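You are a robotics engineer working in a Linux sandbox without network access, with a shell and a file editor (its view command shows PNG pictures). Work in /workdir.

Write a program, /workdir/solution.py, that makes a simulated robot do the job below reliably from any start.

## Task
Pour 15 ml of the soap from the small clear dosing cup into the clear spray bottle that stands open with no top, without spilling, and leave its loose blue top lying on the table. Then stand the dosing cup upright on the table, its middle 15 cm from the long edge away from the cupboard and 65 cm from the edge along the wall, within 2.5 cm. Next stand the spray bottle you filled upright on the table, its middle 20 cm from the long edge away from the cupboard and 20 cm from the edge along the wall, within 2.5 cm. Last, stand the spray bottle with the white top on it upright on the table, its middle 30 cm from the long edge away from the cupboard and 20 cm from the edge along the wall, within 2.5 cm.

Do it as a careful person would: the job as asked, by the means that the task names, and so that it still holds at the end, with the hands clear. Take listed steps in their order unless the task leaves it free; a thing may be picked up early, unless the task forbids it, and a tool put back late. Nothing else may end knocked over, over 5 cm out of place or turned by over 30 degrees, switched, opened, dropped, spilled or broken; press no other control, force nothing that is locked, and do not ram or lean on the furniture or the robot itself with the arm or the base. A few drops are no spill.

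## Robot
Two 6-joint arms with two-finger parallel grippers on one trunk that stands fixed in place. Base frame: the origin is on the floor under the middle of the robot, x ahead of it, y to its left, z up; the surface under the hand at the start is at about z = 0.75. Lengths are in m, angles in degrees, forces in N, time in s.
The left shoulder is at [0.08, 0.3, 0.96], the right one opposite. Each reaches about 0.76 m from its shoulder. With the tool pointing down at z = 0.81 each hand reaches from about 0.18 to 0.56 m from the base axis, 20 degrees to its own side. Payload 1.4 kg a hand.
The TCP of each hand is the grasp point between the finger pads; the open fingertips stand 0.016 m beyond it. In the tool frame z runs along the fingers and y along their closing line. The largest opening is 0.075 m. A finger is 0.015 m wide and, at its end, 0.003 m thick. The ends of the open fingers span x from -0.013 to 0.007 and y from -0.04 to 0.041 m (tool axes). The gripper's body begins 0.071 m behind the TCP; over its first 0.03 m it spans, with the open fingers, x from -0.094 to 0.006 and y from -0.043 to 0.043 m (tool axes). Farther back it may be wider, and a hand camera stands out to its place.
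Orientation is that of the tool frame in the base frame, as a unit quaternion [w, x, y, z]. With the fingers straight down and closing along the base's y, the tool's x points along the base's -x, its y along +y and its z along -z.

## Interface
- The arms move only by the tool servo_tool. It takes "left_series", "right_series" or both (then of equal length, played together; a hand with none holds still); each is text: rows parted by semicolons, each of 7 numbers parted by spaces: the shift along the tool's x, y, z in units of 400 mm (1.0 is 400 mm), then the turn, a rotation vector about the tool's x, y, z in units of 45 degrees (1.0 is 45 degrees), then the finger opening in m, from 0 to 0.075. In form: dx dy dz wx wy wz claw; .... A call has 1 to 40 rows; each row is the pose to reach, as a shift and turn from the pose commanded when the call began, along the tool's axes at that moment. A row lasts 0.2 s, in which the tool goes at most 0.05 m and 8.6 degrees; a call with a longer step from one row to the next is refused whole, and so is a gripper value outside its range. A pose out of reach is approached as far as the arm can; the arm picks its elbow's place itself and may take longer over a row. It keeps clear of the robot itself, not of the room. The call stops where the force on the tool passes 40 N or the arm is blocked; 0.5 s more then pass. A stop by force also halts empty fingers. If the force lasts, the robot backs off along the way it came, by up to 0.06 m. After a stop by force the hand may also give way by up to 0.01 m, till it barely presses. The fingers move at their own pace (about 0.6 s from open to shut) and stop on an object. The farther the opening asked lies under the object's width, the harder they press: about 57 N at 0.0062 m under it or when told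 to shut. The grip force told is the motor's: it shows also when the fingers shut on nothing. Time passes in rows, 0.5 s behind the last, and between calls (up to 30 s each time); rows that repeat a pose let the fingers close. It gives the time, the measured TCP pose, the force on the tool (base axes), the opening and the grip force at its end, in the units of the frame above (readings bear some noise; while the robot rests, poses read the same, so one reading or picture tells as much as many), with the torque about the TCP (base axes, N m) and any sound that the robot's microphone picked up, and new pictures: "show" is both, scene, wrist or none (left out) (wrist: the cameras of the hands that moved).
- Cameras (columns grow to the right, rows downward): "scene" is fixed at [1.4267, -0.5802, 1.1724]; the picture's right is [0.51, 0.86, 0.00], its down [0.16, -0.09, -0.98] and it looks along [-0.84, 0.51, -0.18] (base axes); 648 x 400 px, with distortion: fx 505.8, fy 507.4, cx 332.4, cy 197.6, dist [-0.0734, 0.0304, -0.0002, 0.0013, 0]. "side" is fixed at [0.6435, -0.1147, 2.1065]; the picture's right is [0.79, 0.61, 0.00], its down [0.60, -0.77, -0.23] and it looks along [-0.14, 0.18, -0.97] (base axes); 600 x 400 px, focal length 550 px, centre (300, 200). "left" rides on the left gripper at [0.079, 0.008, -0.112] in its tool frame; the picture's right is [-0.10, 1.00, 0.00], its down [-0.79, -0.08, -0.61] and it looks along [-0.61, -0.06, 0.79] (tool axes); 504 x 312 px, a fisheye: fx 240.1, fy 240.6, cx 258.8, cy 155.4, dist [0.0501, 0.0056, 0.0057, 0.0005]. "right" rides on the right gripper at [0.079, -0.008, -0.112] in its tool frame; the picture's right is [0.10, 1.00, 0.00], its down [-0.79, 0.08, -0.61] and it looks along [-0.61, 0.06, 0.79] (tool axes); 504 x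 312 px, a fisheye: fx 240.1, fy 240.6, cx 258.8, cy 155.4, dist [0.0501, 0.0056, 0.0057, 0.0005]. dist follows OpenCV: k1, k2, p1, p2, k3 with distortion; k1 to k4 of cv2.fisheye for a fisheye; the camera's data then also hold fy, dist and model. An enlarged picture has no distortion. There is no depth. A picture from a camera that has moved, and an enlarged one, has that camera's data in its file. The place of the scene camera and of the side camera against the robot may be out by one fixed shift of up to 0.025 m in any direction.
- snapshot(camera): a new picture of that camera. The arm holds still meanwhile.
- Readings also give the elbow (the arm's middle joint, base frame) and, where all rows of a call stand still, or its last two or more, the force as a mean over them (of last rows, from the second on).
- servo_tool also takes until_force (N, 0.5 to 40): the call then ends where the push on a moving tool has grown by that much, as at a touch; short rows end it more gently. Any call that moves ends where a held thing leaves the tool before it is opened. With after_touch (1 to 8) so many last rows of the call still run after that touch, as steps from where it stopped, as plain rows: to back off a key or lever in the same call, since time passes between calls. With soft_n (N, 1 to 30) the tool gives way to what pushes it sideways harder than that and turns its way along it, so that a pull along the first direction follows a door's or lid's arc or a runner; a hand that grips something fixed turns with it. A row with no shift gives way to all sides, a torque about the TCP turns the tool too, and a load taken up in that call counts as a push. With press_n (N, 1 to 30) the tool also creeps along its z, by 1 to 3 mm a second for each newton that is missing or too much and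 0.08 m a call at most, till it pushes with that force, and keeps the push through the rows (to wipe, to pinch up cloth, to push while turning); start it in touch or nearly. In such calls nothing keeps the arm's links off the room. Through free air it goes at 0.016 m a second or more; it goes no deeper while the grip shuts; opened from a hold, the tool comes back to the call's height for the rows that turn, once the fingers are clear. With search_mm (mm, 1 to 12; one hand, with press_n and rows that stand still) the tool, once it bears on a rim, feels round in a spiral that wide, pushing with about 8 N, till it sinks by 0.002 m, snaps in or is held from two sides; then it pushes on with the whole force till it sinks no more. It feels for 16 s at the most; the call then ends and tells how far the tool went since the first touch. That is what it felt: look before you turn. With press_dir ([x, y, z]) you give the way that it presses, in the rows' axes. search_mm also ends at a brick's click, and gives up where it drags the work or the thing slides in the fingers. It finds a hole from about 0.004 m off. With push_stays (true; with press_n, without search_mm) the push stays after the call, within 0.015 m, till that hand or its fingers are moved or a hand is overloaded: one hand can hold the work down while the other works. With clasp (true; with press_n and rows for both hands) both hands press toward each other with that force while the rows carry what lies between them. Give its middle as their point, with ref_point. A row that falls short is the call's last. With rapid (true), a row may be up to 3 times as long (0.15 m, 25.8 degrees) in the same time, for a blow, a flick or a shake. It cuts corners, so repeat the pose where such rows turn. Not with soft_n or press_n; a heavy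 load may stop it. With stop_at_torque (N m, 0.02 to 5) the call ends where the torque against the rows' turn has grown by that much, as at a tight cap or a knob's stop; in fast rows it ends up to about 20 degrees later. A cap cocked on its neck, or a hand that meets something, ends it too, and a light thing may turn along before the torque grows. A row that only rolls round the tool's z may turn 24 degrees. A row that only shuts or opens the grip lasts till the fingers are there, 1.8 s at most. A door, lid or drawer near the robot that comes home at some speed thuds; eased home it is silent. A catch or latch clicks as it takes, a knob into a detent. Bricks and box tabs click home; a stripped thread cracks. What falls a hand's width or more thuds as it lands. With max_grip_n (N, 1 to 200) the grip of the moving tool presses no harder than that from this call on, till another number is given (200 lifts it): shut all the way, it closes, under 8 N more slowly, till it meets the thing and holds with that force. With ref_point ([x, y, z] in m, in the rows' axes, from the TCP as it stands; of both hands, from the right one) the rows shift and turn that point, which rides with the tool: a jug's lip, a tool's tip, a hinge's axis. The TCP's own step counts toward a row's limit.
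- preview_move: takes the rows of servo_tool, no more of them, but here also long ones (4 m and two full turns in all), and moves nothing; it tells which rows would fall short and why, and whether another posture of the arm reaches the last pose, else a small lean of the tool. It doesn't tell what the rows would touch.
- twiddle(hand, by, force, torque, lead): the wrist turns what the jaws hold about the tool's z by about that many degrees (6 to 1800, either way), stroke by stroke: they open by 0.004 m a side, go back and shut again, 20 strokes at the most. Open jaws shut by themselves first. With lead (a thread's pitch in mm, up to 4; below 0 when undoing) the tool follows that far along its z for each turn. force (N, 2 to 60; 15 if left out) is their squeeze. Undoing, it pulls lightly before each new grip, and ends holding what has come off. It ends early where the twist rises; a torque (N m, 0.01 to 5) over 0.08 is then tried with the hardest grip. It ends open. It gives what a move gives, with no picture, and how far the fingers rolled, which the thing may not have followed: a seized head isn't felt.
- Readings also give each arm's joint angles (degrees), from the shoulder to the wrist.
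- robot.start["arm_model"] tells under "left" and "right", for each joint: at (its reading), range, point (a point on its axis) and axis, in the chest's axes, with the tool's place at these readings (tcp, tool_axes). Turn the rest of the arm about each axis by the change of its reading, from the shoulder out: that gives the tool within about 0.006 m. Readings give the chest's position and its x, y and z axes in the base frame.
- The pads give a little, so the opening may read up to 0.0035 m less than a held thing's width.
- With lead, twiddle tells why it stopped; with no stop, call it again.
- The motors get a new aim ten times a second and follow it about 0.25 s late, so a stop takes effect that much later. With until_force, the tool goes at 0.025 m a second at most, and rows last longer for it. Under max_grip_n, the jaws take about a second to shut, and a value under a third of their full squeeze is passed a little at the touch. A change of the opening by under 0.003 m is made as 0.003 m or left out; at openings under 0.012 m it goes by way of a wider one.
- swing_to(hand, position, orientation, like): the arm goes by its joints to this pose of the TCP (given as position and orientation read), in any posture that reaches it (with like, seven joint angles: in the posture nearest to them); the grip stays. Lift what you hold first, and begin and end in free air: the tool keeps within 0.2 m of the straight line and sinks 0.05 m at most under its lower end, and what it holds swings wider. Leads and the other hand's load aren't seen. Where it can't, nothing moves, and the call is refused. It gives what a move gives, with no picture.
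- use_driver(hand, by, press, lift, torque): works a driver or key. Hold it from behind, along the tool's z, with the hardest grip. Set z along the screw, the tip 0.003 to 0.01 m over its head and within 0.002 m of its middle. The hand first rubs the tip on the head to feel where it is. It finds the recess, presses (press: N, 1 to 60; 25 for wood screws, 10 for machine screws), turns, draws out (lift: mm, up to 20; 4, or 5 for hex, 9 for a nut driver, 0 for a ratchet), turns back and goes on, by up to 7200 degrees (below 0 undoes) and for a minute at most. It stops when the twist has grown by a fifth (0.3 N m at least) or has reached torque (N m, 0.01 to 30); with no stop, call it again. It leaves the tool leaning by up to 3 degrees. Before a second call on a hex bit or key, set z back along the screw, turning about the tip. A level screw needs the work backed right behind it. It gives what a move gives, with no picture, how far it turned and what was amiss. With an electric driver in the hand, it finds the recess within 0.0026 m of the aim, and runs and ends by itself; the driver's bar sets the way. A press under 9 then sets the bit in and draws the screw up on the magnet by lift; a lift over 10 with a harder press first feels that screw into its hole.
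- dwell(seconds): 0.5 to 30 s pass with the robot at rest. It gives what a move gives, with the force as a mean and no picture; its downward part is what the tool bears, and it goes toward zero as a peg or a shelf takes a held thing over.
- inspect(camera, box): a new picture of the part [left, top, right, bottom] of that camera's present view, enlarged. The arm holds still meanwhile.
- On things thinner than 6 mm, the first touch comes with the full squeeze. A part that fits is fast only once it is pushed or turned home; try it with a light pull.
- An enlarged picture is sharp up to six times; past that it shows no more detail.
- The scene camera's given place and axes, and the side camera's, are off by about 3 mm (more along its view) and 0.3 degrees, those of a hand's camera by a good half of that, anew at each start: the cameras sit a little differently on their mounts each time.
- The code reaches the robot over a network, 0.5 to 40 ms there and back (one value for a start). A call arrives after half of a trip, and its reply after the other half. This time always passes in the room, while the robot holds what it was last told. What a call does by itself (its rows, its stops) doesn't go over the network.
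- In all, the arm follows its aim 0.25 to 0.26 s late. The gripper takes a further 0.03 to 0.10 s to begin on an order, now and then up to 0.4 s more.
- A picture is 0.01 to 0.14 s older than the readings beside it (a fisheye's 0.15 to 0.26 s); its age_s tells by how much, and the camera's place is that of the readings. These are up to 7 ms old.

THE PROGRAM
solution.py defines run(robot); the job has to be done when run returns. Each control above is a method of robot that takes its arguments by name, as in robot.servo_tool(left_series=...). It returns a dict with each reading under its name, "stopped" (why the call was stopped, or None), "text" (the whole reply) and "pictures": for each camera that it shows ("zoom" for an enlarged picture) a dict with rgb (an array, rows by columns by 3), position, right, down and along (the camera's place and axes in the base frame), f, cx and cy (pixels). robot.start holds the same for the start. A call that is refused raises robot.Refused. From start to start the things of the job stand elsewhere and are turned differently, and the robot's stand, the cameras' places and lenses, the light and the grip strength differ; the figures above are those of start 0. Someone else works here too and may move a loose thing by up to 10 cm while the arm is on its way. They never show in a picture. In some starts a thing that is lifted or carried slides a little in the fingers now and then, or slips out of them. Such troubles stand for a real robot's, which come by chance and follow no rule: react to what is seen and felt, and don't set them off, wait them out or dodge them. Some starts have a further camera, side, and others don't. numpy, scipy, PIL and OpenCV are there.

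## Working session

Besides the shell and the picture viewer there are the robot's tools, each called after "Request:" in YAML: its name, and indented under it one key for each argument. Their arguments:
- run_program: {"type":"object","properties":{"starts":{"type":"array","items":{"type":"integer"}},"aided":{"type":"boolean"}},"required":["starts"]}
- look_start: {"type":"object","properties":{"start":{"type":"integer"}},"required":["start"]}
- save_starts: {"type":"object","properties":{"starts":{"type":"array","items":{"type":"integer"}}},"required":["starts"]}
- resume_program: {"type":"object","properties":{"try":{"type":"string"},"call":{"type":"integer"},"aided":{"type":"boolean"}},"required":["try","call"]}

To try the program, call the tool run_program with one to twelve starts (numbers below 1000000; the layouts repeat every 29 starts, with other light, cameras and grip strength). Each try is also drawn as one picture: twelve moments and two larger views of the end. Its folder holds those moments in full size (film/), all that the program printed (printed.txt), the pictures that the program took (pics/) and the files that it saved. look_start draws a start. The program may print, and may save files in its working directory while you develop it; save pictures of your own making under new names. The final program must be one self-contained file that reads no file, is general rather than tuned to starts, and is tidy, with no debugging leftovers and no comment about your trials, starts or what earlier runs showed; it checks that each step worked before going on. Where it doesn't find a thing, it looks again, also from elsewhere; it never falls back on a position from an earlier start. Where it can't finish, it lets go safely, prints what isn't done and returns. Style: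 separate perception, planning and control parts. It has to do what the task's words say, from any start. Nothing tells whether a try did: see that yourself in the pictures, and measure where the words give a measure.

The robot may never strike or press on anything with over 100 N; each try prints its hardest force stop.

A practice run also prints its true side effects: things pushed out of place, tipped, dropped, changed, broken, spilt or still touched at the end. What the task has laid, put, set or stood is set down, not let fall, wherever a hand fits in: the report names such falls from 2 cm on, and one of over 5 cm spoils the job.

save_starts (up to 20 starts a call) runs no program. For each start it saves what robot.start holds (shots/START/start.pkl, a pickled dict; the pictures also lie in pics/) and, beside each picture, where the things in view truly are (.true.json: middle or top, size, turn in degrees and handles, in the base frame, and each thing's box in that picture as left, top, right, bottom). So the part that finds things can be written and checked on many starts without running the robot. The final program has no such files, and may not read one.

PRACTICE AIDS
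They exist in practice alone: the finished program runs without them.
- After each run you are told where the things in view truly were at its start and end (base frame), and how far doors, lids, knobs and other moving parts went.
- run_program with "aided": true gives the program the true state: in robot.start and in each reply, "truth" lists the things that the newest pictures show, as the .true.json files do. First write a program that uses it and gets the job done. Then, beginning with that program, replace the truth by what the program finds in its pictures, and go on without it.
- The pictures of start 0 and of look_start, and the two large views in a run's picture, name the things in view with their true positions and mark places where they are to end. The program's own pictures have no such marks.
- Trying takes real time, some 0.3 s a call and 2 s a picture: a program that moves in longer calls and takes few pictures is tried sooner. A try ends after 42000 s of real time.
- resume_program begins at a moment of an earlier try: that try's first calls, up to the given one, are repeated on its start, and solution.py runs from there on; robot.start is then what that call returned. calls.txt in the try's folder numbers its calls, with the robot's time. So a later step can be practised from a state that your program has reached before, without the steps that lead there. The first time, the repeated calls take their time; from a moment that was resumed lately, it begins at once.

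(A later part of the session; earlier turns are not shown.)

View /workdir/dev/m_scene.png

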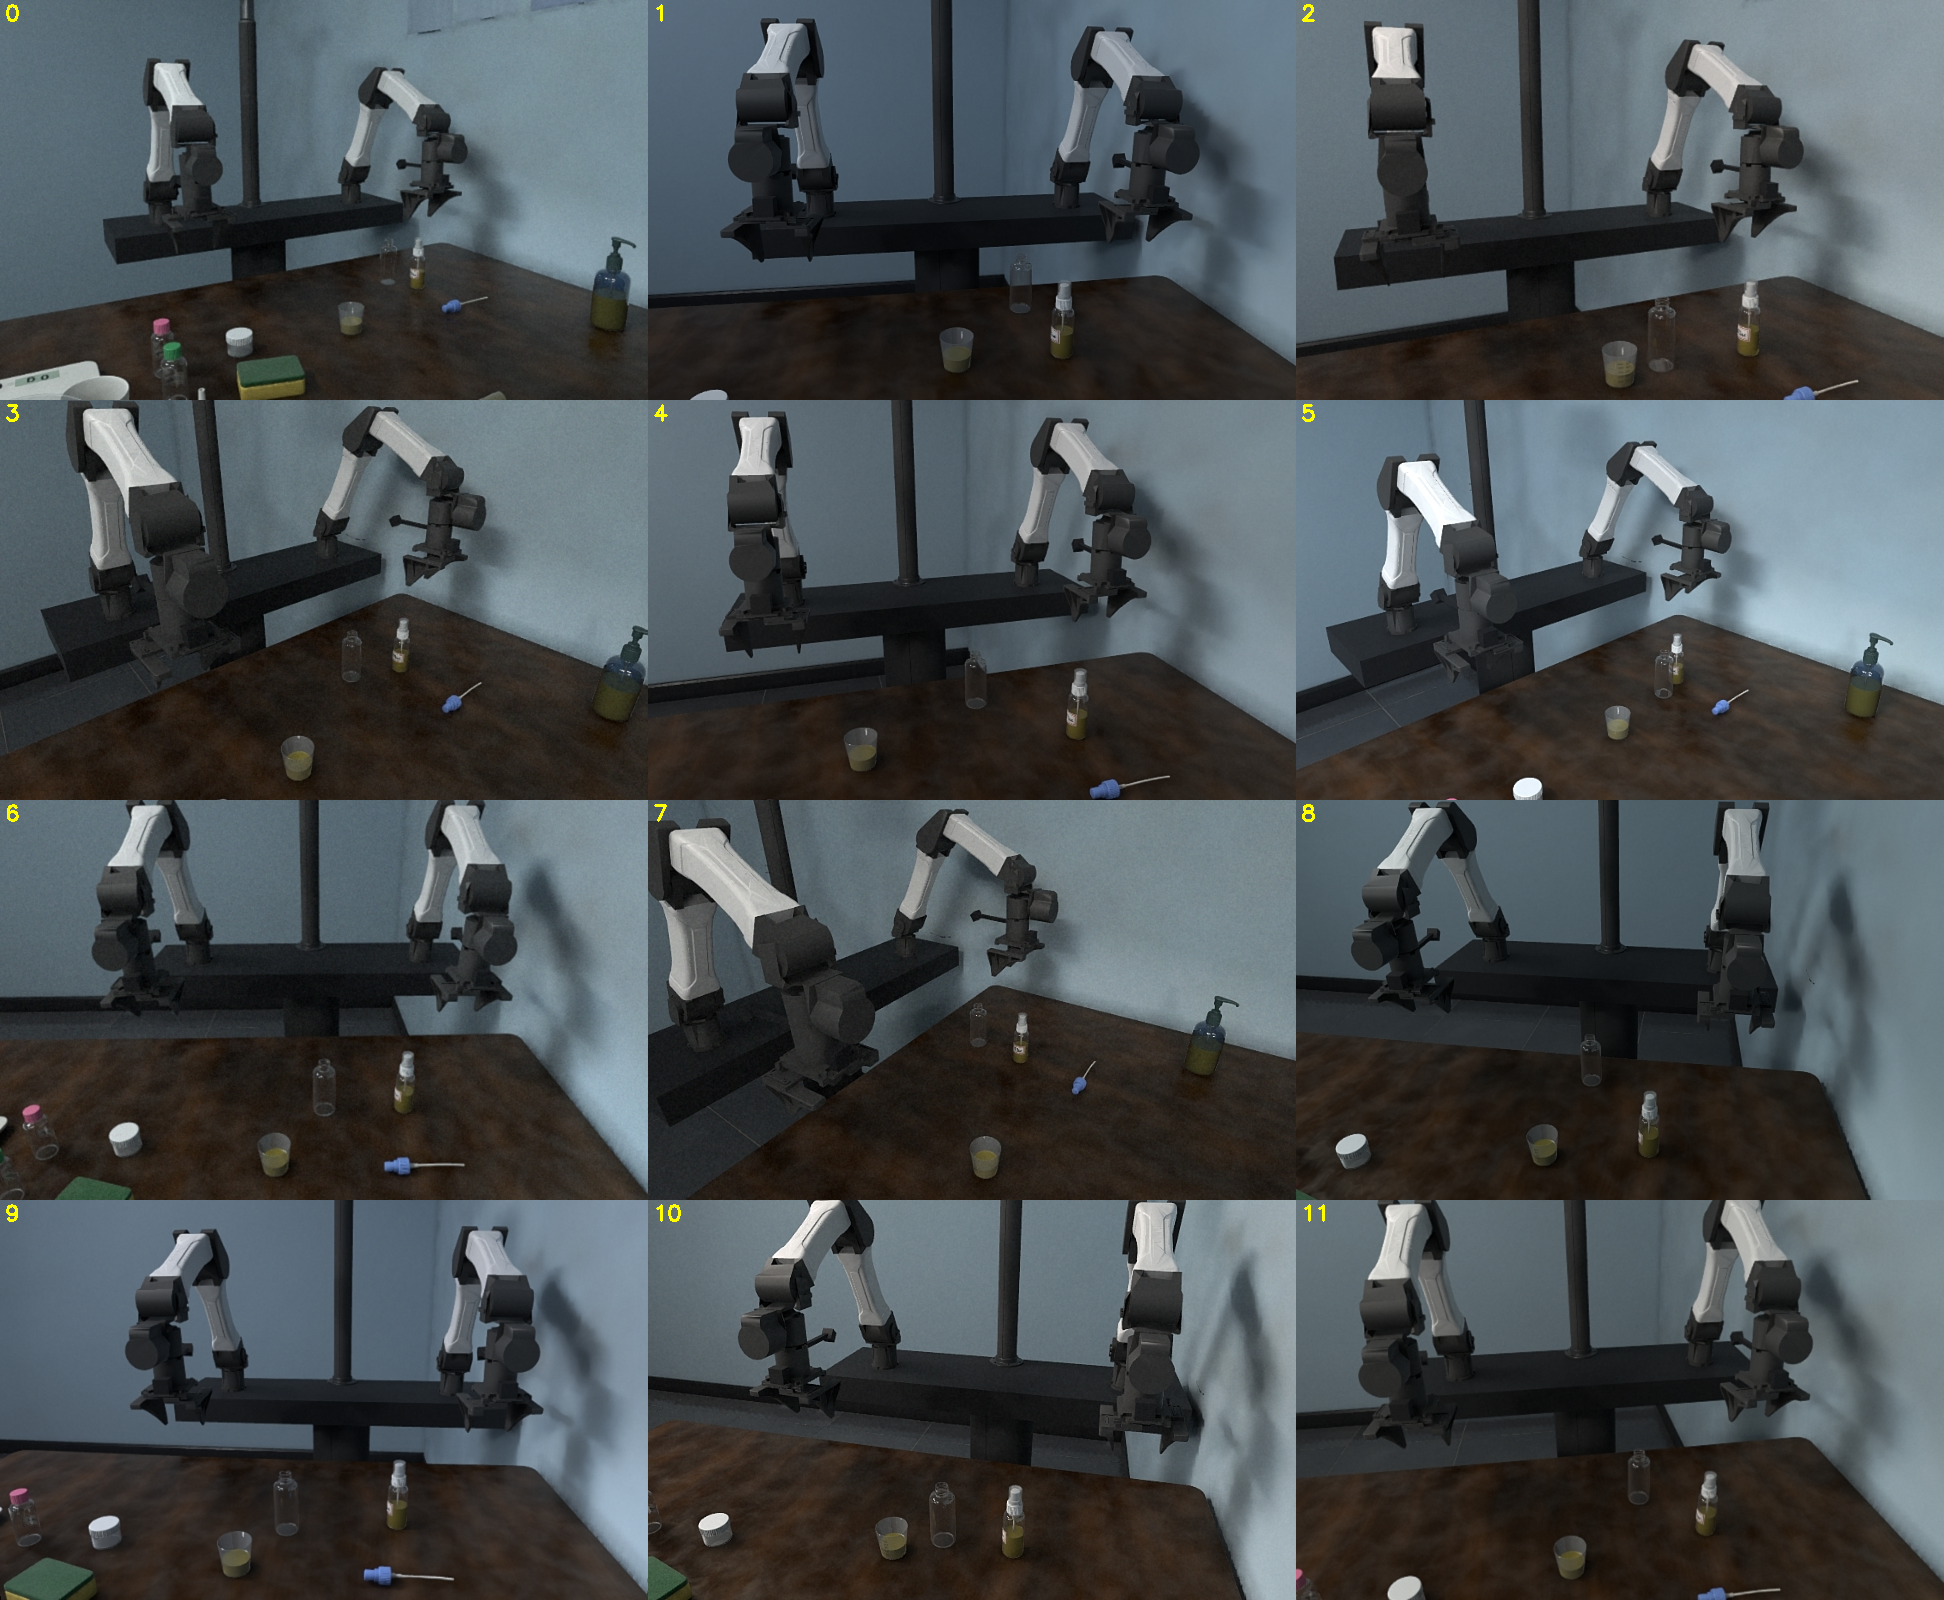

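View /workdir/dev/m_side.png

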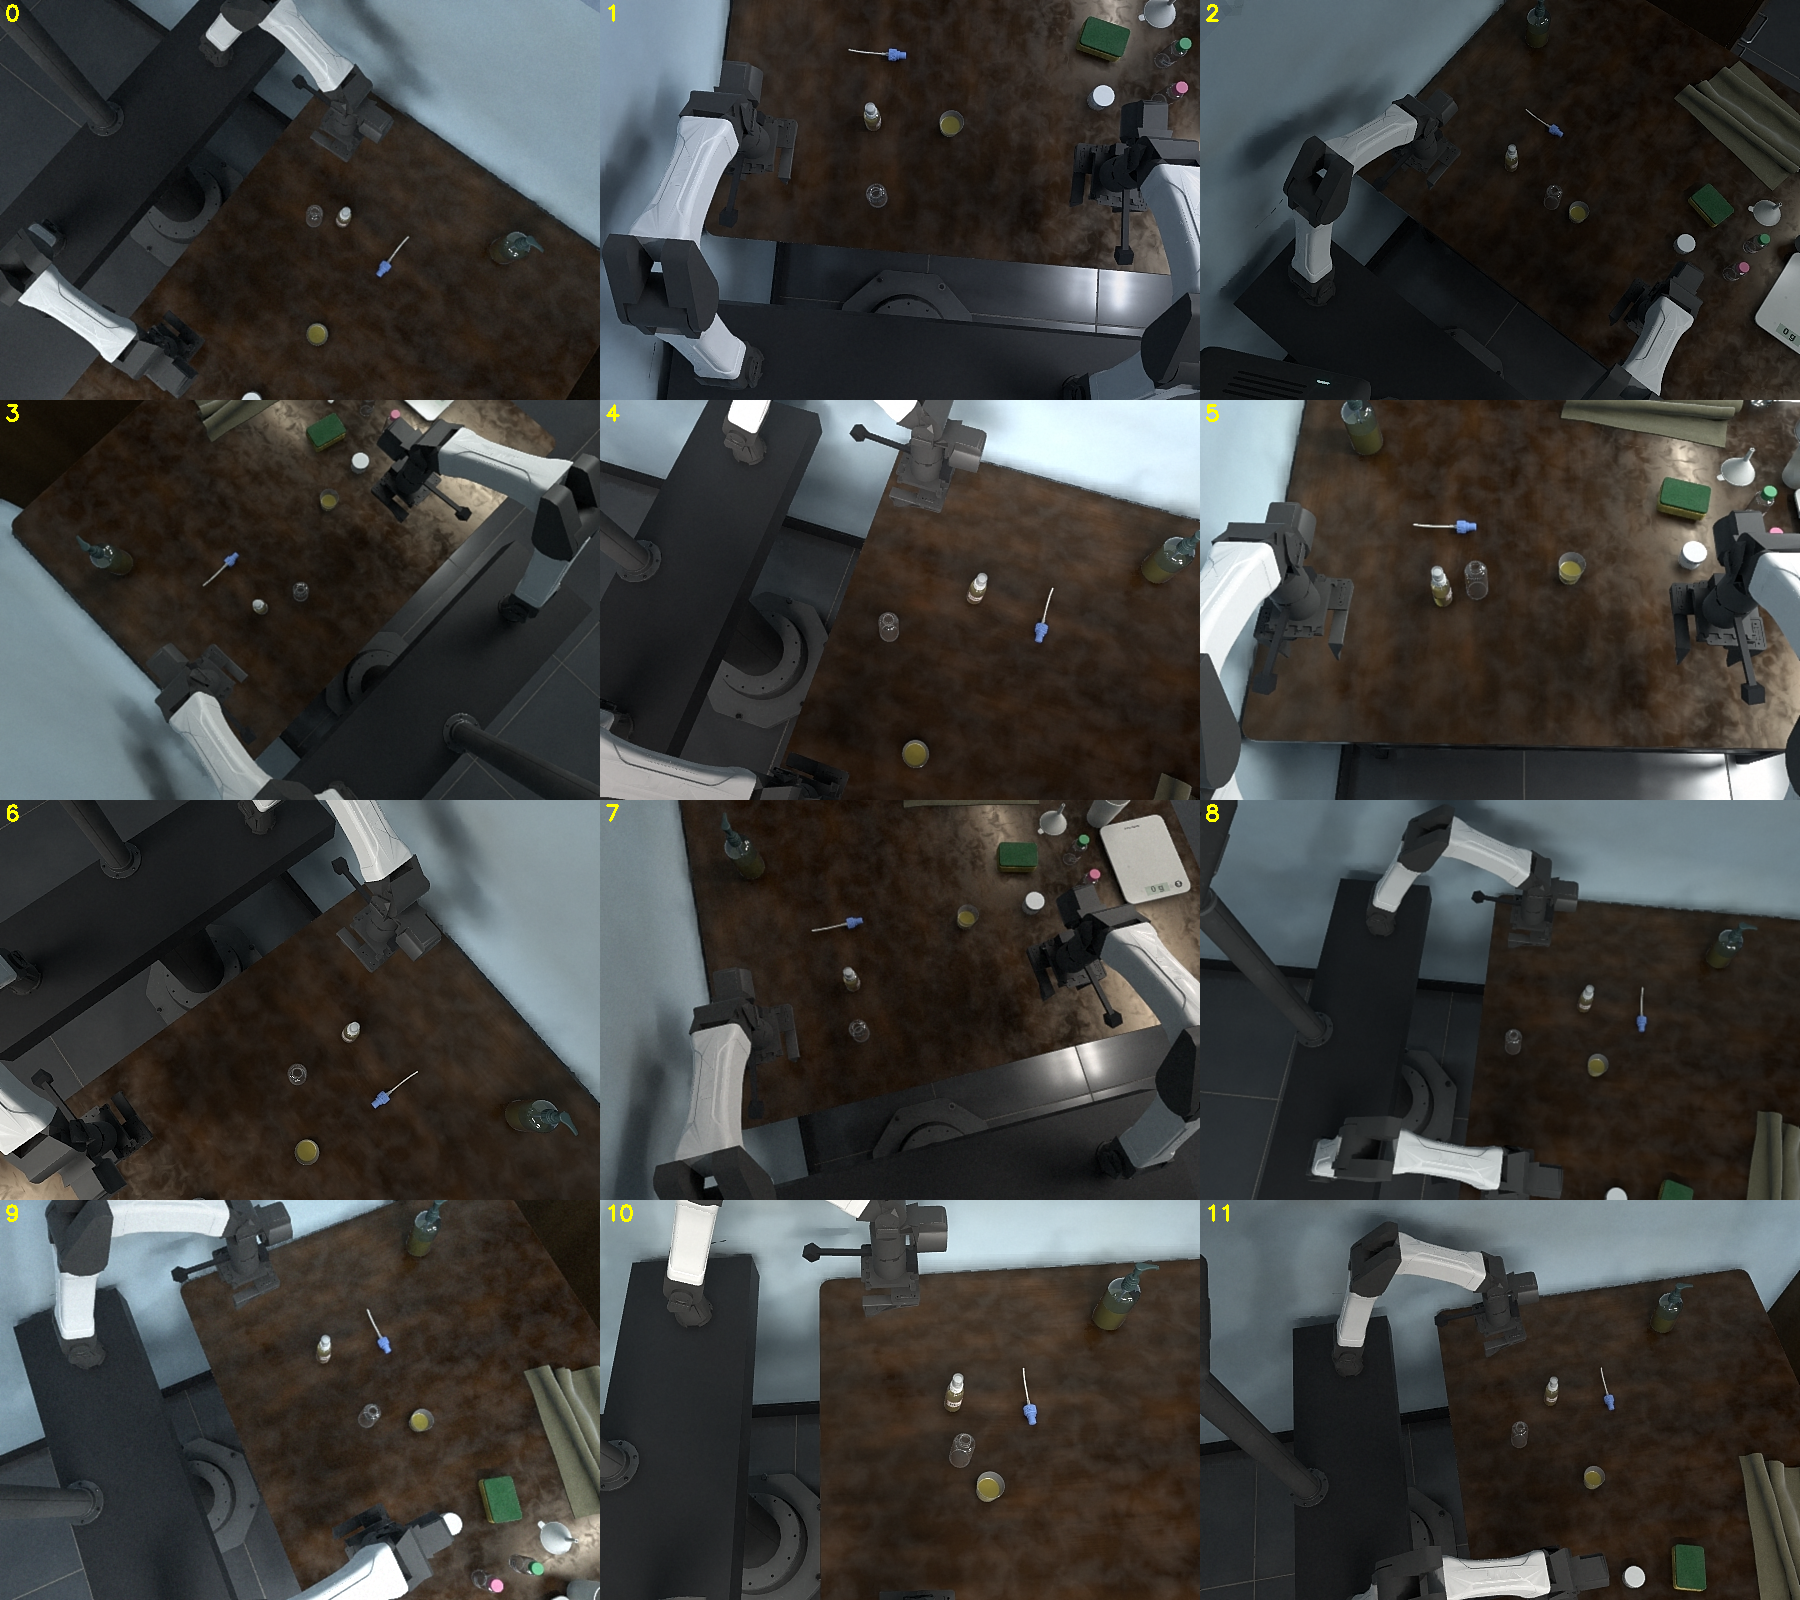

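```bash
cd /workdir && cat > solution.py <<'E'
import numpy as np, pickle, cv2
def proj(p,X):
    d=np.array(X)-p['position']; z=d@p['along']; x=d@p['right']/z; y=d@p['down']/z
    if p.get('model')=='radial':
        k=p['dist']; r=x*x+y*y; s=1+k[0]*r+k[1]*r*r; x*=s;y*=s
    return p['cx']+p['f']*x, p['cy']+p.get('fy',p['f'])*y
def run(robot):
    out={}
    T={t['name']:t for t in robot.start['truth']}
    print(robot.start['truth'])
    print([a for a in dir(robot) if not a.startswith('_')])
    for cam in ['scene','side']:
        p=robot.start['pictures'][cam]
        for n in ['dosing cup','tall spray bottle','slim spray bottle']:
            u,v=proj(p,T[n]['centre'])
            w,h=(54,33) if n=='dosing cup' else (40,48)
            r=robot.inspect(camera=cam,box=[int(u-w),int(v-h),int(u+w),int(v+h)])
            z=r['pictures']['zoom']
            print(cam,n,[int(u-w),int(v-h),int(u+w),int(v+h)],{a:(b if a!='rgb' else b.shape) for a,b in z.items()}, list(r.keys()), r['text'][:300])
            out[cam,n]=z
    pickle.dump(out,open('zooms.pkl','wb'))
E
```

```text
(no output)
```

Request:
run_program:
  starts: [1]
  aided: true

```text
start 1: the program ran to its end; ended at 0 s after 6 calls; force stops 0; side effects: none; picture: runs/003_start1/film.png
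truly, at the start (base frame, m): dosing cup middle [0.554, -0.041, 0.774], turned -36.0 degrees; tall spray bottle middle [0.392, 0.096, 0.803], turned 92.0 degrees; table top top [0.75, -0.175, 0.75], turned 0.0 degrees; slim spray bottle middle [0.55, 0.12, 0.795], turned 0.0 degrees; white spray button middle [0.55, 0.12, 0.859], slid to -0.0 (shut 0.0, open 0.005); spray hood middle [0.55, 0.12, 0.856], turned 0.0 degrees; spray top middle [0.55, 0.12, 0.803], turned 0.0 degrees; jar lid middle [0.64, -0.35, 0.779], turned 0.0 degrees; travel jar middle [0.64, -0.35, 0.766], turned 0.0 degrees; bottle cap middle [0.65, -0.48, 0.831], turned -85.0 degrees; medium travel bottle middle [0.65, -0.48, 0.793], turned -85.0 degrees; spray top middle [0.7, 0.132, 0.762], turned 0.0 degrees; bottle cap middle [0.74, -0.485, 0.831], turned -95.0 degrees; sponge middle [0.77, -0.35, 0.766]; blue spray button middle [0.7, 0.069, 0.762], slid to -0.0 (shut 0.0, open 0.005); medium travel bottle middle [0.74, -0.485, 0.793], turned -95.0 degrees
truly, at the end (base frame, m): dosing cup middle [0.554, -0.041, 0.774], turned -36.0 degrees; tall spray bottle middle [0.392, 0.096, 0.803], turned 92.0 degrees; table top top [0.75, -0.175, 0.75], turned 0.0 degrees; slim spray bottle middle [0.55, 0.12, 0.795], turned 0.0 degrees; white spray button middle [0.55, 0.12, 0.859], slid to -0.0 (shut 0.0, open 0.005); spray hood middle [0.55, 0.12, 0.856], turned 0.0 degrees; spray top middle [0.55, 0.12, 0.803], turned 0.0 degrees; jar lid middle [0.64, -0.35, 0.779], turned 0.0 degrees; travel jar middle [0.64, -0.35, 0.766], turned 0.0 degrees; bottle cap middle [0.65, -0.48, 0.831], turned -85.0 degrees; medium travel bottle middle [0.65, -0.48, 0.793], turned -85.0 degrees; spray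 top middle [0.7, 0.132, 0.762], turned 0.0 degrees; bottle cap middle [0.74, -0.485, 0.831], turned -95.0 degrees; sponge middle [0.77, -0.35, 0.766]; blue spray button middle [0.7, 0.069, 0.762], slid to -0.0 (shut 0.0, open 0.005); medium travel bottle middle [0.74, -0.485, 0.793], turned -95.0 degrees
truly, parts that move: white spray button slides from 0 (shut) to 5 (open) mm: -0 at the start, -0 to -0 on the way, -0 at the end; blue spray button slides from 0 (shut) to 5 (open) mm: -0 at the start, -0 to -0 on the way, -0 at the end
0.9855, 0.    ]), 'down': array([ 0.2206, -0.0379, -0.9746]), 'along': array([-0.9605,  0.1652, -0.2239]), 'f': 2733.5, 'cx': 451.9, 'cy': -725.0, 'age_s': 0.047, 'rgb': (398, 648, 3)} ['stopped', 'text', '5.86 times; it has an f, cx and cy of its own', 'truth', 'pictures'] 5.86 times; it has an f, cx and cy of its own
scene tall spray bottle [336, 235, 416, 331] {'position': array([ 1.1393, -0.1123,  1.137 ]), 'right': array([0.1695, 0.9855, 0.    ]), 'down': array([ 0.2206, -0.0379, -0.9746]), 'along': array([-0.9605,  0.1652, -0.2239]), 'f': 1916.4, 'cx': 143.6, 'cy': -153.4, 'age_s': 0.033, 'rgb': (398, 648, 3)} ['stopped', 'text', '4.11 times; it has an f, cx and cy of its own', 'truth', 'pictures'] 4.11 times; it has an f, cx and cy of its own
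scene slim spray bottle [380, 282, 460, 378] {'position': array([ 1.1393, -0.1123,  1.137 ]), 'right': array([0.1695, 0.9855, 0.    ]), 'down': array([ 0.2206, -0.0379, -0.9746]), 'along': array([-0.9605,  0.1652, -0.2239]), 'f': 1889.5, 'cx': -34.8, 'cy': -342.1, 'age_s': 0.053, 'rgb': (398, 648, 3)} ['stopped', 'text', '4.05 times; it has an f, cx and cy of its own', 'truth', 'pictures'] 4.05 times; it has an f, cx and cy of its own
side dosing cup [294, 87, 402, 153] {'position': array([0.2635, 0.0346, 1.777 ]), 'right': array([ 0.0849, -0.9964,  0.    ]), 'down': array([-0.9897, -0.0844, -0.1159]), 'along': array([ 0.1155,  0.0098, -0.9933]), 'f': 2750.8, 'cx': 33.3, 'cy': 644.4, 'age_s': 0.056, 'rgb': (400, 600, 3)} ['stopped', 'text', '5.56 times; it has an f, cx and cy of its own', 'truth', 'pictures'] 5.56 times; it has an f, cx and cy of its own
side tall spray bottle [234, 142, 314, 238] {'position': array([0.2635, 0.0346, 1.777 ]), 'right': array([ 0.0849, -0.9964,  0.    ]), 'down': array([-0.9897, -0.0844, -0.1159]), 'along': array([ 0.1155,  0.0098, -0.9933]), 'f': 2063.1, 'cx': 408.3, 'cy': 241.7, 'age_s': 0.042, 'rgb': (400, 600, 3)} ['stopped', 'text', '4.17 times; it has an f, cx and cy of its own', 'truth', 'pictures'] 4.17 times; it has an f, cx and cy of its own
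side slim spray bottle [230, 65, 310, 161] {'position': array([0.2635, 0.0346, 1.777 ]), 'right': array([ 0.0849, -0.9964,  0.    ]), 'down': array([-0.9897, -0.0844, -0.1159]), 'along': array([ 0.1155,  0.0098, -0.9933]), 'f': 2063.1, 'cx': 425.0, 'cy': 562.5, 'age_s': 0.039, 'rgb': (400, 600, 3)} ['stopped', 'text', '4.17 times; it has an f, cx and cy of its own', 'truth', 'pictures'] 4.17 times; it has an f, cx and cy of its own
```

```bash
cd /workdir && ls -R runs/003_start1 | head -60; head -c 2500 runs/003_start1/printed.txt; echo; sed -n 2p runs/003_start1/printed.txt; cat runs/003_start1/calls.txt; python3 - <<'E'
import pickle,cv2,numpy as np,glob
o=pickle.load(open(glob.glob('runs/003_start1/**/zooms.pkl',recursive=True)[0],'rb'))
ims=[cv2.resize(z['rgb'][:398,:600,::-1],(600,398)) for z in o.values()]
m=np.vstack([np.hstack(ims[:3]),np.hstack(ims[3:])])
cv2.imwrite('dev/a.png',(255*(m/255.)**0.7).astype(np.uint8))
E
```

```text
runs/003_start1:
calls.txt
film
film.png
pics
printed.txt
solution.py
zooms.pkl

runs/003_start1/film:
00_0s.png
01_0s.png
02_0s.png
03_0s.png
04_0s.png
05_0s.png
06_0s.png
07_0s.png
08_0s.png
09_0s.png
10_0s.png
11_0s.png

runs/003_start1/pics:
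000_left.json
000_left.png
000_right.json
000_right.png
000_scene.json
000_scene.png
000_side.json
000_side.png
001_zoom.json
001_zoom.png
002_zoom.json
002_zoom.png
003_zoom.json
003_zoom.png
004_zoom.json
004_zoom.png
005_zoom.json
005_zoom.png
006_zoom.json
006_zoom.png
[{'name': 'dosing cup', 'centre': [0.554, -0.041, 0.774], 'size': [0.049, 0.049, 0.048], 'yaw': -36.0, 'tilt': 0, 'foot_top_z': [0.75, 0.798]}, {'name': 'tall spray bottle', 'centre': [0.392, 0.096, 0.803], 'size': [0.04, 0.04, 0.106], 'yaw': 92.0, 'tilt': 0, 'foot_top_z': [0.75, 0.855]}, {'name': 'table top', 'top': [0.75, -0.175, 0.75], 'size': [0.89, 1.21], 'yaw': 0.0}, {'name': 'slim spray bottle', 'centre': [0.55, 0.12, 0.795], 'size': [0.033, 0.033, 0.09], 'yaw': 0.0, 'tilt': 0, 'foot_top_z': [0.75, 0.84]}, {'name': 'white spray button', 'centre': [0.55, 0.12, 0.859], 'handles': [[0.55, 0.12, 0.864]], 'moves': 'slides', 'axis': [0.0, 0.0, -1.0], 'now': -0.0, 'shut_open': [0.0, 0.005]}, {'name': 'spray hood', 'centre': [0.55, 0.12, 0.856], 'size': [0.021, 0.021, 0.024], 'yaw': 0.0, 'tilt': 0, 'foot_top_z': [0.844, 0.867]}, {'name': 'spray top', 'centre': [0.55, 0.12, 0.803], 'size': [0.024, 0.024, 0.093], 'yaw': 0.0, 'tilt': 0, 'foot_top_z': [0.756, 0.85]}, {'name': 'jar lid', 'centre': [0.64, -0.35, 0.779], 'size': [0.045, 0.044, 0.012], 'yaw': 0.0, 'tilt': 0, 'foot_top_z': [0.773, 0.785]}, {'name': 'travel jar', 'centre': [0.64, -0.35, 0.766], 'size': [0.043, 0.043, 0.032], 'yaw': 0.0, 'tilt': 0, 'foot_top_z': [0.75, 0.782]}, {'name': 'bottle cap', 'centre': [0.65, -0.48, 0.831], 'size': [0.024, 0.024, 0.016], 'yaw': -85.0, 'tilt': 0, 'foot_top_z': [0.823, 0.839]}, {'name': 'medium travel bottle', 'centre': [0.65, -0.48, 0.793], 'size': [0.036, 0.036, 0.086], 'yaw': -85.0, 'tilt': 0, 'foot_top_z':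 [0.75, 0.836]}, {'name': 'spray top', 'centre': [0.7, 0.132, 0.762], 'size': [0.024, 0.024, 0.108], 'yaw': 0.0, 'tilt': 90, 'foot_top_z': [0.75, 0.774]}, {'name': 'bottle cap', 'centre': [0.74, -0.485, 0.831], 'size': [0.024, 0.024, 0.016], 'yaw': -95.0, 'tilt': 0, 'foot_top_z': [0.823, 0.839]}, {'name': 'sponge', 'centre': [0.77, -0.35, 0.766], 'corners': [[0.753, -0.299, 0.753], [0.729, -0.386, 0.753], [0.787, -0.401, 0.753], [0.811, -0.314, 0.779]], 'top_z': 0.782}, {'name': 'blue spray button', 'centre': [0.7, 0.069, 0.762], 'handles': [[0.7, 0.064, 0.762]], 'moves': 'slides', 'axis': [0.0, 1.0, 0.0], 'now': -0.0, 'shut_open': [0.0, 0.005]}, {'name': 'medium travel bottle', 'centre': [0.74, -0.485, 0.793], 'size': [0.036, 0.036, 0.086], 'yaw': -95.0, 'tilt': 0, 'foot_top_z': [0.75, 0.836]}]
['Refused', 'start']
scene dosing cup [257, 321, 365, 387] {'position': array([ 1.1393, -0.1123,  1.137 ]), 'right': array([0.1695, 0.9855, 0.    ]), 'down': array(
['Refused', 'start']
1 0.0 s inspect
2 0.1 s inspect
3 0.1 s inspect
4 0.1 s inspect
5 0.1 s inspect
6 0.1 s inspect
```

View /workdir/dev/a.png

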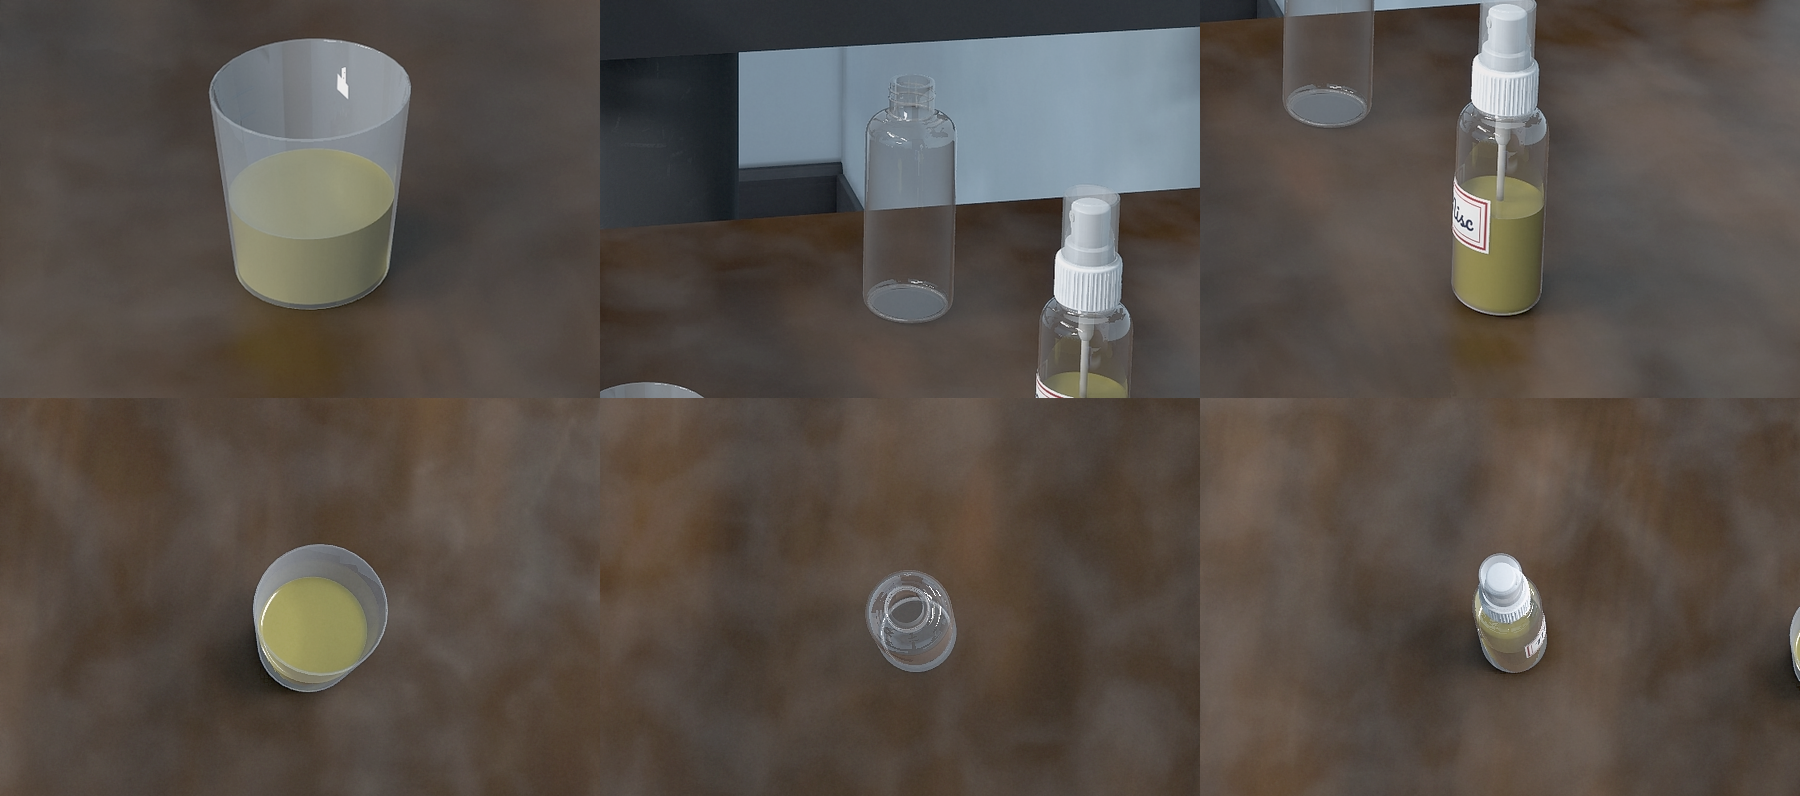

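```bash
cd /workdir && cat > dev/base.py <<'E'
import numpy as np, cv2, pickle
from scipy.spatial.transform import Rotation
UP = np.array([0., 0., 1.])
def unit(v): return v / np.linalg.norm(v, axis=-1, keepdims=True)
def rot(v): return cv2.Rodrigues(np.asarray(v, float))[0]
def rotvec(R): return Rotation.from_matrix(R).as_rotvec()
def pose(R=None, p=(0, 0, 0)):
    T = np.eye(4)
    if R is not None: T[:3, :3] = R
    T[:3, 3] = p
    return T
def inv(T): return pose(T[:3, :3].T, -T[:3, :3].T @ T[:3, 3])
def apply(T, X): return np.asarray(X) @ T[:3, :3].T + T[:3, 3]
def turn_about(point, v):
    R = rot(v); return pose(R, point - R @ point)
def angle_about(axis, a, b):
    return np.arctan2(axis @ np.cross(a, b), a @ b - (axis @ a) * (axis @ b))
def tool_axes(heading, pitch):
    h = np.array([np.cos(heading), np.sin(heading), 0]); z = h * np.cos(pitch) - UP * np.sin(pitch)
    y = np.cross(UP, h)
    return np.column_stack([np.cross(y, z), y, z])
J=[0,1,3,4,5,6]
class Kin:
    def __init__(s, start, side):
        m = start['arm_model'][side]
        chest = pose(np.array(start['chest axes']).T, start['chest position'])
        s.at = np.radians(m['at'])[J]; s.range = np.radians(m['range'])[J]
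        s.points = apply(chest, np.array(m['point'])[J]); s.axes = unit(np.array(m['axis'])[J] @ chest[:3,:3].T)
        s.tool = chest @ pose(Rotation.from_matrix(np.array(m['tool_axes']).T).as_matrix(), m['tcp'])
        s.wrist = s.points[5] + s.axes[5] * ((s.points[4] - s.points[5]) @ s.axes[5])
    def links(s, q):
        T = np.eye(4); out = []
        for p, a, d in zip(s.points, s.axes, q - s.at):
            T = T @ turn_about(p, a * d); out.append(T)
        return out
    def fk(s, q): return s.links(q)[-1] @ s.tool
    def ik(s, T):
        P, A = s.points, s.axes; n = A[1]
        M = T @ inv(s.tool)
        d0 = angle_about(A[0], s.wrist - P[0], apply(M, s.wrist) - P[0])
        M = turn_about(P[0], -d0 * A[0]) @ M
        z = M[:3, :3] @ A[5]
        sg = np.sign(n @ np.cross(A[4], A[5]))
        d4 = sg * (np.arcsin(np.clip(n @ z, -1, 1)) - np.arcsin(n @ A[5]))
        R4 = rot(A[4] * d4)
        pitch = angle_about(n, R4 @ A[5], z)
        Rp = rot(n * pitch)
        d5 = angle_about(A[5], A[4], (Rp @ R4).T @ M[:3, :3] @ A[4])
        reach = apply(M, s.wrist) - Rp @ (s.wrist - P[3]) - P[1]
        upper, fore = P[2] - P[1], P[3] - P[2]
        c = (reach @ reach - upper @ upper - fore @ fore) / (2 * np.linalg.norm(upper) * np.linalg.norm(fore))
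        if abs(c) > 1: return None
        d2 = np.arccos(c) - angle_about(n, upper, fore)
        d1 = angle_about(n, upper + rot(n * d2) @ fore, reach)
        return s.at + np.array([d0, d1, d2, pitch - d1 - d2, d4, d5])
def read_pose(r, side):
    w, x, y, z = r[side + '_orientation']
    return pose(Rotation.from_quat([x, y, z, w]).as_matrix(), r[side + '_position'])
def between(A, B, step=0.02, turn=5):
    v = rotvec(B[:3, :3] @ A[:3, :3].T); d = B[:3, 3] - A[:3, 3]
    n = int(max(1, np.ceil(np.linalg.norm(d) / step), np.ceil(np.degrees(np.linalg.norm(v)) / turn)))
    return [pose(rot(v * k / n) @ A[:3, :3], A[:3, 3] + d * k / n) for k in range(1, n + 1)]
class Arm:
    def __init__(s, robot, side):
        s.robot, s.side = robot, side; s.r = robot.start
        s.kin = Kin(robot.start, side); s.cmd = read_pose(robot.start, side); s.w = 0.075; s.log = []
    @property
    def T(s): return read_pose(s.r, s.side)
    @property
    def q(s): return np.radians(s.r[s.side + '_joint angles'])[J]
    def play(s, poses, **kw):
        for i in range(0, len(poses), 40):
            rows = []
            for T in poses[i:i + 40]:
                D = inv(s.cmd) @ T
                rows.append(' '.join('%.6f' % x for x in [*(D[:3, 3] / .4), *(rotvec(D[:3, :3]) / (np.pi / 4)), s.w]))
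            s.r = s.robot.servo_tool(**{s.side + '_series': '; '.join(rows)}, **kw)
            s.cmd = T
            s.log.append((T, {k: v for k, v in s.r.items() if k != 'pictures'}))
            if s.r['stopped']: print('STOP', s.r['stopped']); break
        return s.r
    def to(s, T, step=0.02, turn=5, hold=0, **kw): return s.play(between(s.cmd, T, step, turn) + [T] * hold, **kw)
def proj(p, X):
    d = np.asarray(X) - p['position']; z = d @ p['along']; x = d @ p['right'] / z; y = d @ p['down'] / z
    if p.get('model') == 'radial':
        k = p['dist']; r = x * x + y * y; s = 1 + k[0] * r + k[1] * r * r + k[4] * r ** 3
        x, y = x * s + 2 * k[2] * x * y + k[3] * (r + 2 * x * x), y * s + k[2] * (r + 2 * y * y) + 2 * k[3] * x * y
    if p.get('model') == 'fisheye':
        k = p['dist']; r = np.hypot(x, y) + 1e-12; t = np.arctan(r); s = t * (1 + k[0] * t**2 + k[1] * t**4 + k[2] * t**6 + k[3] * t**8) / r
        x, y = x * s, y * s
    return np.stack([p['cx'] + p['f'] * x, p['cy'] + p.get('fy', p['f']) * y], -1)
def zoom_at(robot, cam, p, X, half):
    u, v = proj(p, X); h = max(33, half * p['f'] / np.linalg.norm(np.asarray(X) - p['position'])); H, W = p['rgb'].shape[:2]
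    box = [int(max(0, u - h)), int(max(0, v - h)), int(min(W, u + h)), int(min(H, v + h))]
    return robot.inspect(camera=cam, box=box)
E
cat > dev/e1.py <<'E'
def run(robot):
    np.set_printoptions(precision=2,suppress=True,linewidth=200)
    a=Arm(robot,'right'); P=robot.start['pictures']
    def rep(tag):
        print(tag,'t %.1f'%a.r['time'],'dp',(a.T[:3,3]-a.cmd[:3,3])*1e3,'dq',np.degrees(a.q-a.kin.ik(a.cmd)),'ikerr',np.degrees(a.q-a.kin.ik(a.T)),'F',a.r['right_force'])
    rep('start')
    for i in range(2): a.play([a.cmd]); rep('still')
    T0=pose(tool_axes(np.radians(25),np.radians(40)),[0.5,-0.13,0.93])
    a.to(T0); rep('moved')
    print(a.r['text'])
    for i in range(2): a.play([a.cmd]*3); rep('still')
    q0=a.kin.ik(T0)
    for j in range(6):
        for d in [3,2.7,2.4,2.1,1.8,1.5,1,0,-3,-2.7,-2.4,-2.1,-1.8,-1.5,-1,0]:
            q=q0.copy(); q[j]+=np.radians(d); a.to(a.kin.fk(q)); rep('j%d %5.1f'%(j,d))
    out=[]
    for h,p,roll in [(25,40,0),(25,0,0),(25,0,90),(90,10,0),(60,10,-90)]:
        T=pose(tool_axes(np.radians(h),np.radians(p))@rot([0,0,np.radians(roll)]),[0.56,-0.05,0.95]); a.to(T); rep('pose')
        for cam in ['scene','side']:
            out.append((a.T,a.q,zoom_at(robot,cam,P[cam],apply(a.T,[-0.02,0,-0.1]),0.15)['pictures']['zoom']))
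    pickle.dump((out,a.log),open('e1.pkl','wb'))
E
cat dev/base.py dev/e1.py > solution.py
```

```text
(no output)
```

Request:
run_program:
  starts: [1]
  aided: true

```text
start 1: the program ran to its end; ended at 95 s after 116 calls; force stops 0; side effects: none; picture: runs/004_start1/film.png
truly, at the start (base frame, m): dosing cup middle [0.554, -0.041, 0.774], turned -36.0 degrees; tall spray bottle middle [0.392, 0.096, 0.803], turned 92.0 degrees; table top top [0.75, -0.175, 0.75], turned 0.0 degrees; slim spray bottle middle [0.55, 0.12, 0.795], turned 0.0 degrees; white spray button middle [0.55, 0.12, 0.859], slid to -0.0 (shut 0.0, open 0.005); spray hood middle [0.55, 0.12, 0.856], turned 0.0 degrees; spray top middle [0.55, 0.12, 0.803], turned 0.0 degrees; jar lid middle [0.64, -0.35, 0.779], turned 0.0 degrees; travel jar middle [0.64, -0.35, 0.766], turned 0.0 degrees; bottle cap middle [0.65, -0.48, 0.831], turned -85.0 degrees; medium travel bottle middle [0.65, -0.48, 0.793], turned -85.0 degrees; spray top middle [0.7, 0.132, 0.762], turned 0.0 degrees; bottle cap middle [0.74, -0.485, 0.831], turned -95.0 degrees; sponge middle [0.77, -0.35, 0.766]; blue spray button middle [0.7, 0.069, 0.762], slid to -0.0 (shut 0.0, open 0.005); medium travel bottle middle [0.74, -0.485, 0.793], turned -95.0 degrees
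truly, at the end (base frame, m): dosing cup middle [0.554, -0.041, 0.774], turned -36.0 degrees; tall spray bottle middle [0.392, 0.096, 0.803], turned 92.0 degrees; table top top [0.75, -0.175, 0.75], turned 0.0 degrees; slim spray bottle middle [0.55, 0.12, 0.795], turned 0.0 degrees; white spray button middle [0.55, 0.12, 0.859], slid to -0.0 (shut 0.0, open 0.005); spray hood middle [0.55, 0.12, 0.856], turned 0.0 degrees; spray top middle [0.55, 0.12, 0.803], turned 0.0 degrees; blue spray button middle [0.7, 0.069, 0.762], slid to -0.0 (shut 0.0, open 0.005); spray top middle [0.7, 0.132, 0.762], turned 0.0 degrees; jar lid middle [0.64, -0.35, 0.779], turned 0.0 degrees; travel jar middle [0.64, -0.35, 0.766], turned 0.0 degrees; sponge middle [0.77, -0.35, 0.766]
truly, parts that move: white spray button slides from 0 (shut) to 5 (open) mm: -0 at the start, -0 to -0 on the way, -0 at the end; blue spray button slides from 0 (shut) to 5 (open) mm: -0 at the start, -0 to -0 on the way, -0 at the end
0.07  0.28] dq [-0.03  0.01 -0.02  0.11 -0.07  0.24] ikerr [ 0.02 -0.01  0.05  0.08 -0.03  0.01] F [0.0, 0.4, -0.1]
j5   1.8 t 69.5 dp [ 0.17 -0.26  0.08] dq [-0.03  0.01 -0.12  0.11 -0.07  0.04] ikerr [ 0.01 -0.05  0.04 -0.11 -0.07 -0.07] F [-1.4, -1.2, -0.3]
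j5   1.5 t 70.2 dp [ 0.08 -0.05  0.09] dq [-0.03  0.01 -0.12  0.11 -0.07  0.34] ikerr [ 0.01 -0.05  0.04 -0.11 -0.07 -0.07] F [-1.3, 0.0, -0.4]
j5   1.0 t 71.0 dp [0.52 0.1  0.69] dq [-0.13  0.01 -0.02  0.01 -0.07  0.34] ikerr [-0.1  -0.02  0.16 -0.09 -0.07  0.06] F [0.5, 0.3, 1.5]
j5   0.0 t 71.7 dp [0.4 0.  0.5] dq [-0.13  0.01 -0.12  0.01 -0.07  0.14] ikerr [-0.11  0.   -0.04  0.   -0.1  -0.1 ] F [0.2, 0.1, -0.5]
j5  -3.0 t 72.4 dp [ 0.39 -0.13  0.66] dq [-0.13  0.01 -0.02  0.01 -0.27  0.14] ikerr [ 0.01  0.07 -0.07  0.17  0.02 -0.  ] F [0.3, 0.5, 1.0]
j5  -2.7 t 73.1 dp [0.2  0.97 0.66] dq [-0.03  0.01 -0.12 -0.09 -0.17 -0.06] ikerr [-0.09  0.04 -0.13  0.08 -0.04 -0.03] F [-0.2, -0.6, 1.0]
j5  -2.4 t 73.9 dp [0.5  0.16 0.77] dq [-0.13  0.01 -0.02  0.01 -0.27 -0.36] ikerr [-0.1   0.05 -0.02  0.15 -0.07  0.03] F [-0.2, 0.1, 0.6]
j5  -2.1 t 74.6 dp [ 0.6  -0.15  0.78] dq [-0.03  0.01 -0.02  0.01  0.03 -0.46] ikerr [-0.1  -0.    0.16 -0.12 -0.14  0.03] F [0.6, -0.9, -0.2]
j5  -1.8 t 75.3 dp [ 1.   -1.15  0.48] dq [-0.23  0.01 -0.12  0.01  0.03 -0.16] ikerr [-0.08  0.04 -0.19  0.26  0.03 -0.  ] F [-3.2, -1.3, -0.5]
j5  -1.5 t 76.0 dp [ 0.7  -0.66  0.69] dq [-0.13  0.01 -0.12  0.01  0.03 -0.46] ikerr [-0.08  0.03 -0.05  0.02  0.01  0.03] F [-0.1, -0.1, -0.3]
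j5  -1.0 t 76.8 dp [ 0.57 -0.4   0.7 ] dq [-0.03  0.01 -0.12  0.01  0.03 -0.36] ikerr [ 0.02  0.07 -0.14  0.14  0.07 -0.04] F [0.0, 0.0, -0.8]
j5   0.0 t 77.5 dp [0.6 0.  0.4] dq [-0.03  0.01 -0.12  0.01  0.03 -0.36] ikerr [-0.06 -0.01 -0.08  0.11 -0.02  0.  ] F [-0.5, 0.5, -0.2]
pose t 79.2 dp [-0.4 -1.2  2.4] dq [-0.13 -0.65  0.64 -0.51 -0.28 -0.34] ikerr [-0.02 -0.04 -0.03  0.03 -0.1   0.01] F [-8.0, -4.6, -2.8]
pose t 81.5 dp [ 1.3 -0.5  5.9] dq [-0.16 -0.64 -0.24  0.48  0.04  0.  ] ikerr [-0.05 -0.01  0.06 -0.04  0.06  0.03] F [2.6, -0.2, 1.4]
pose t 85.7 dp [0.  2.8 4.1] dq [ 0.25 -0.52 -0.32  0.64  0.05 -0.3 ] ikerr [-0.06  0.03 -0.03 -0.03 -0.07 -0.04] F [-1.1, 0.7, 0.7]
pose t 90.9 dp [ 1.9 -1.6  2.8] dq [-0.17 -0.11 -0.65  0.77  0.22 -0.44] ikerr [-0.    0.   -0.09  0.07  0.01 -0.01] F [-3.9, -0.4, -0.9]
pose t 95.0 dp [ 2.2 -0.6  5. ] dq [-0.16 -0.45 -0.64  0.83 -0.01  0.4 ] ikerr [-0.04  0.01 -0.08  0.11 -0.05  0.06] F [0.7, -0.2, 3.3]
```

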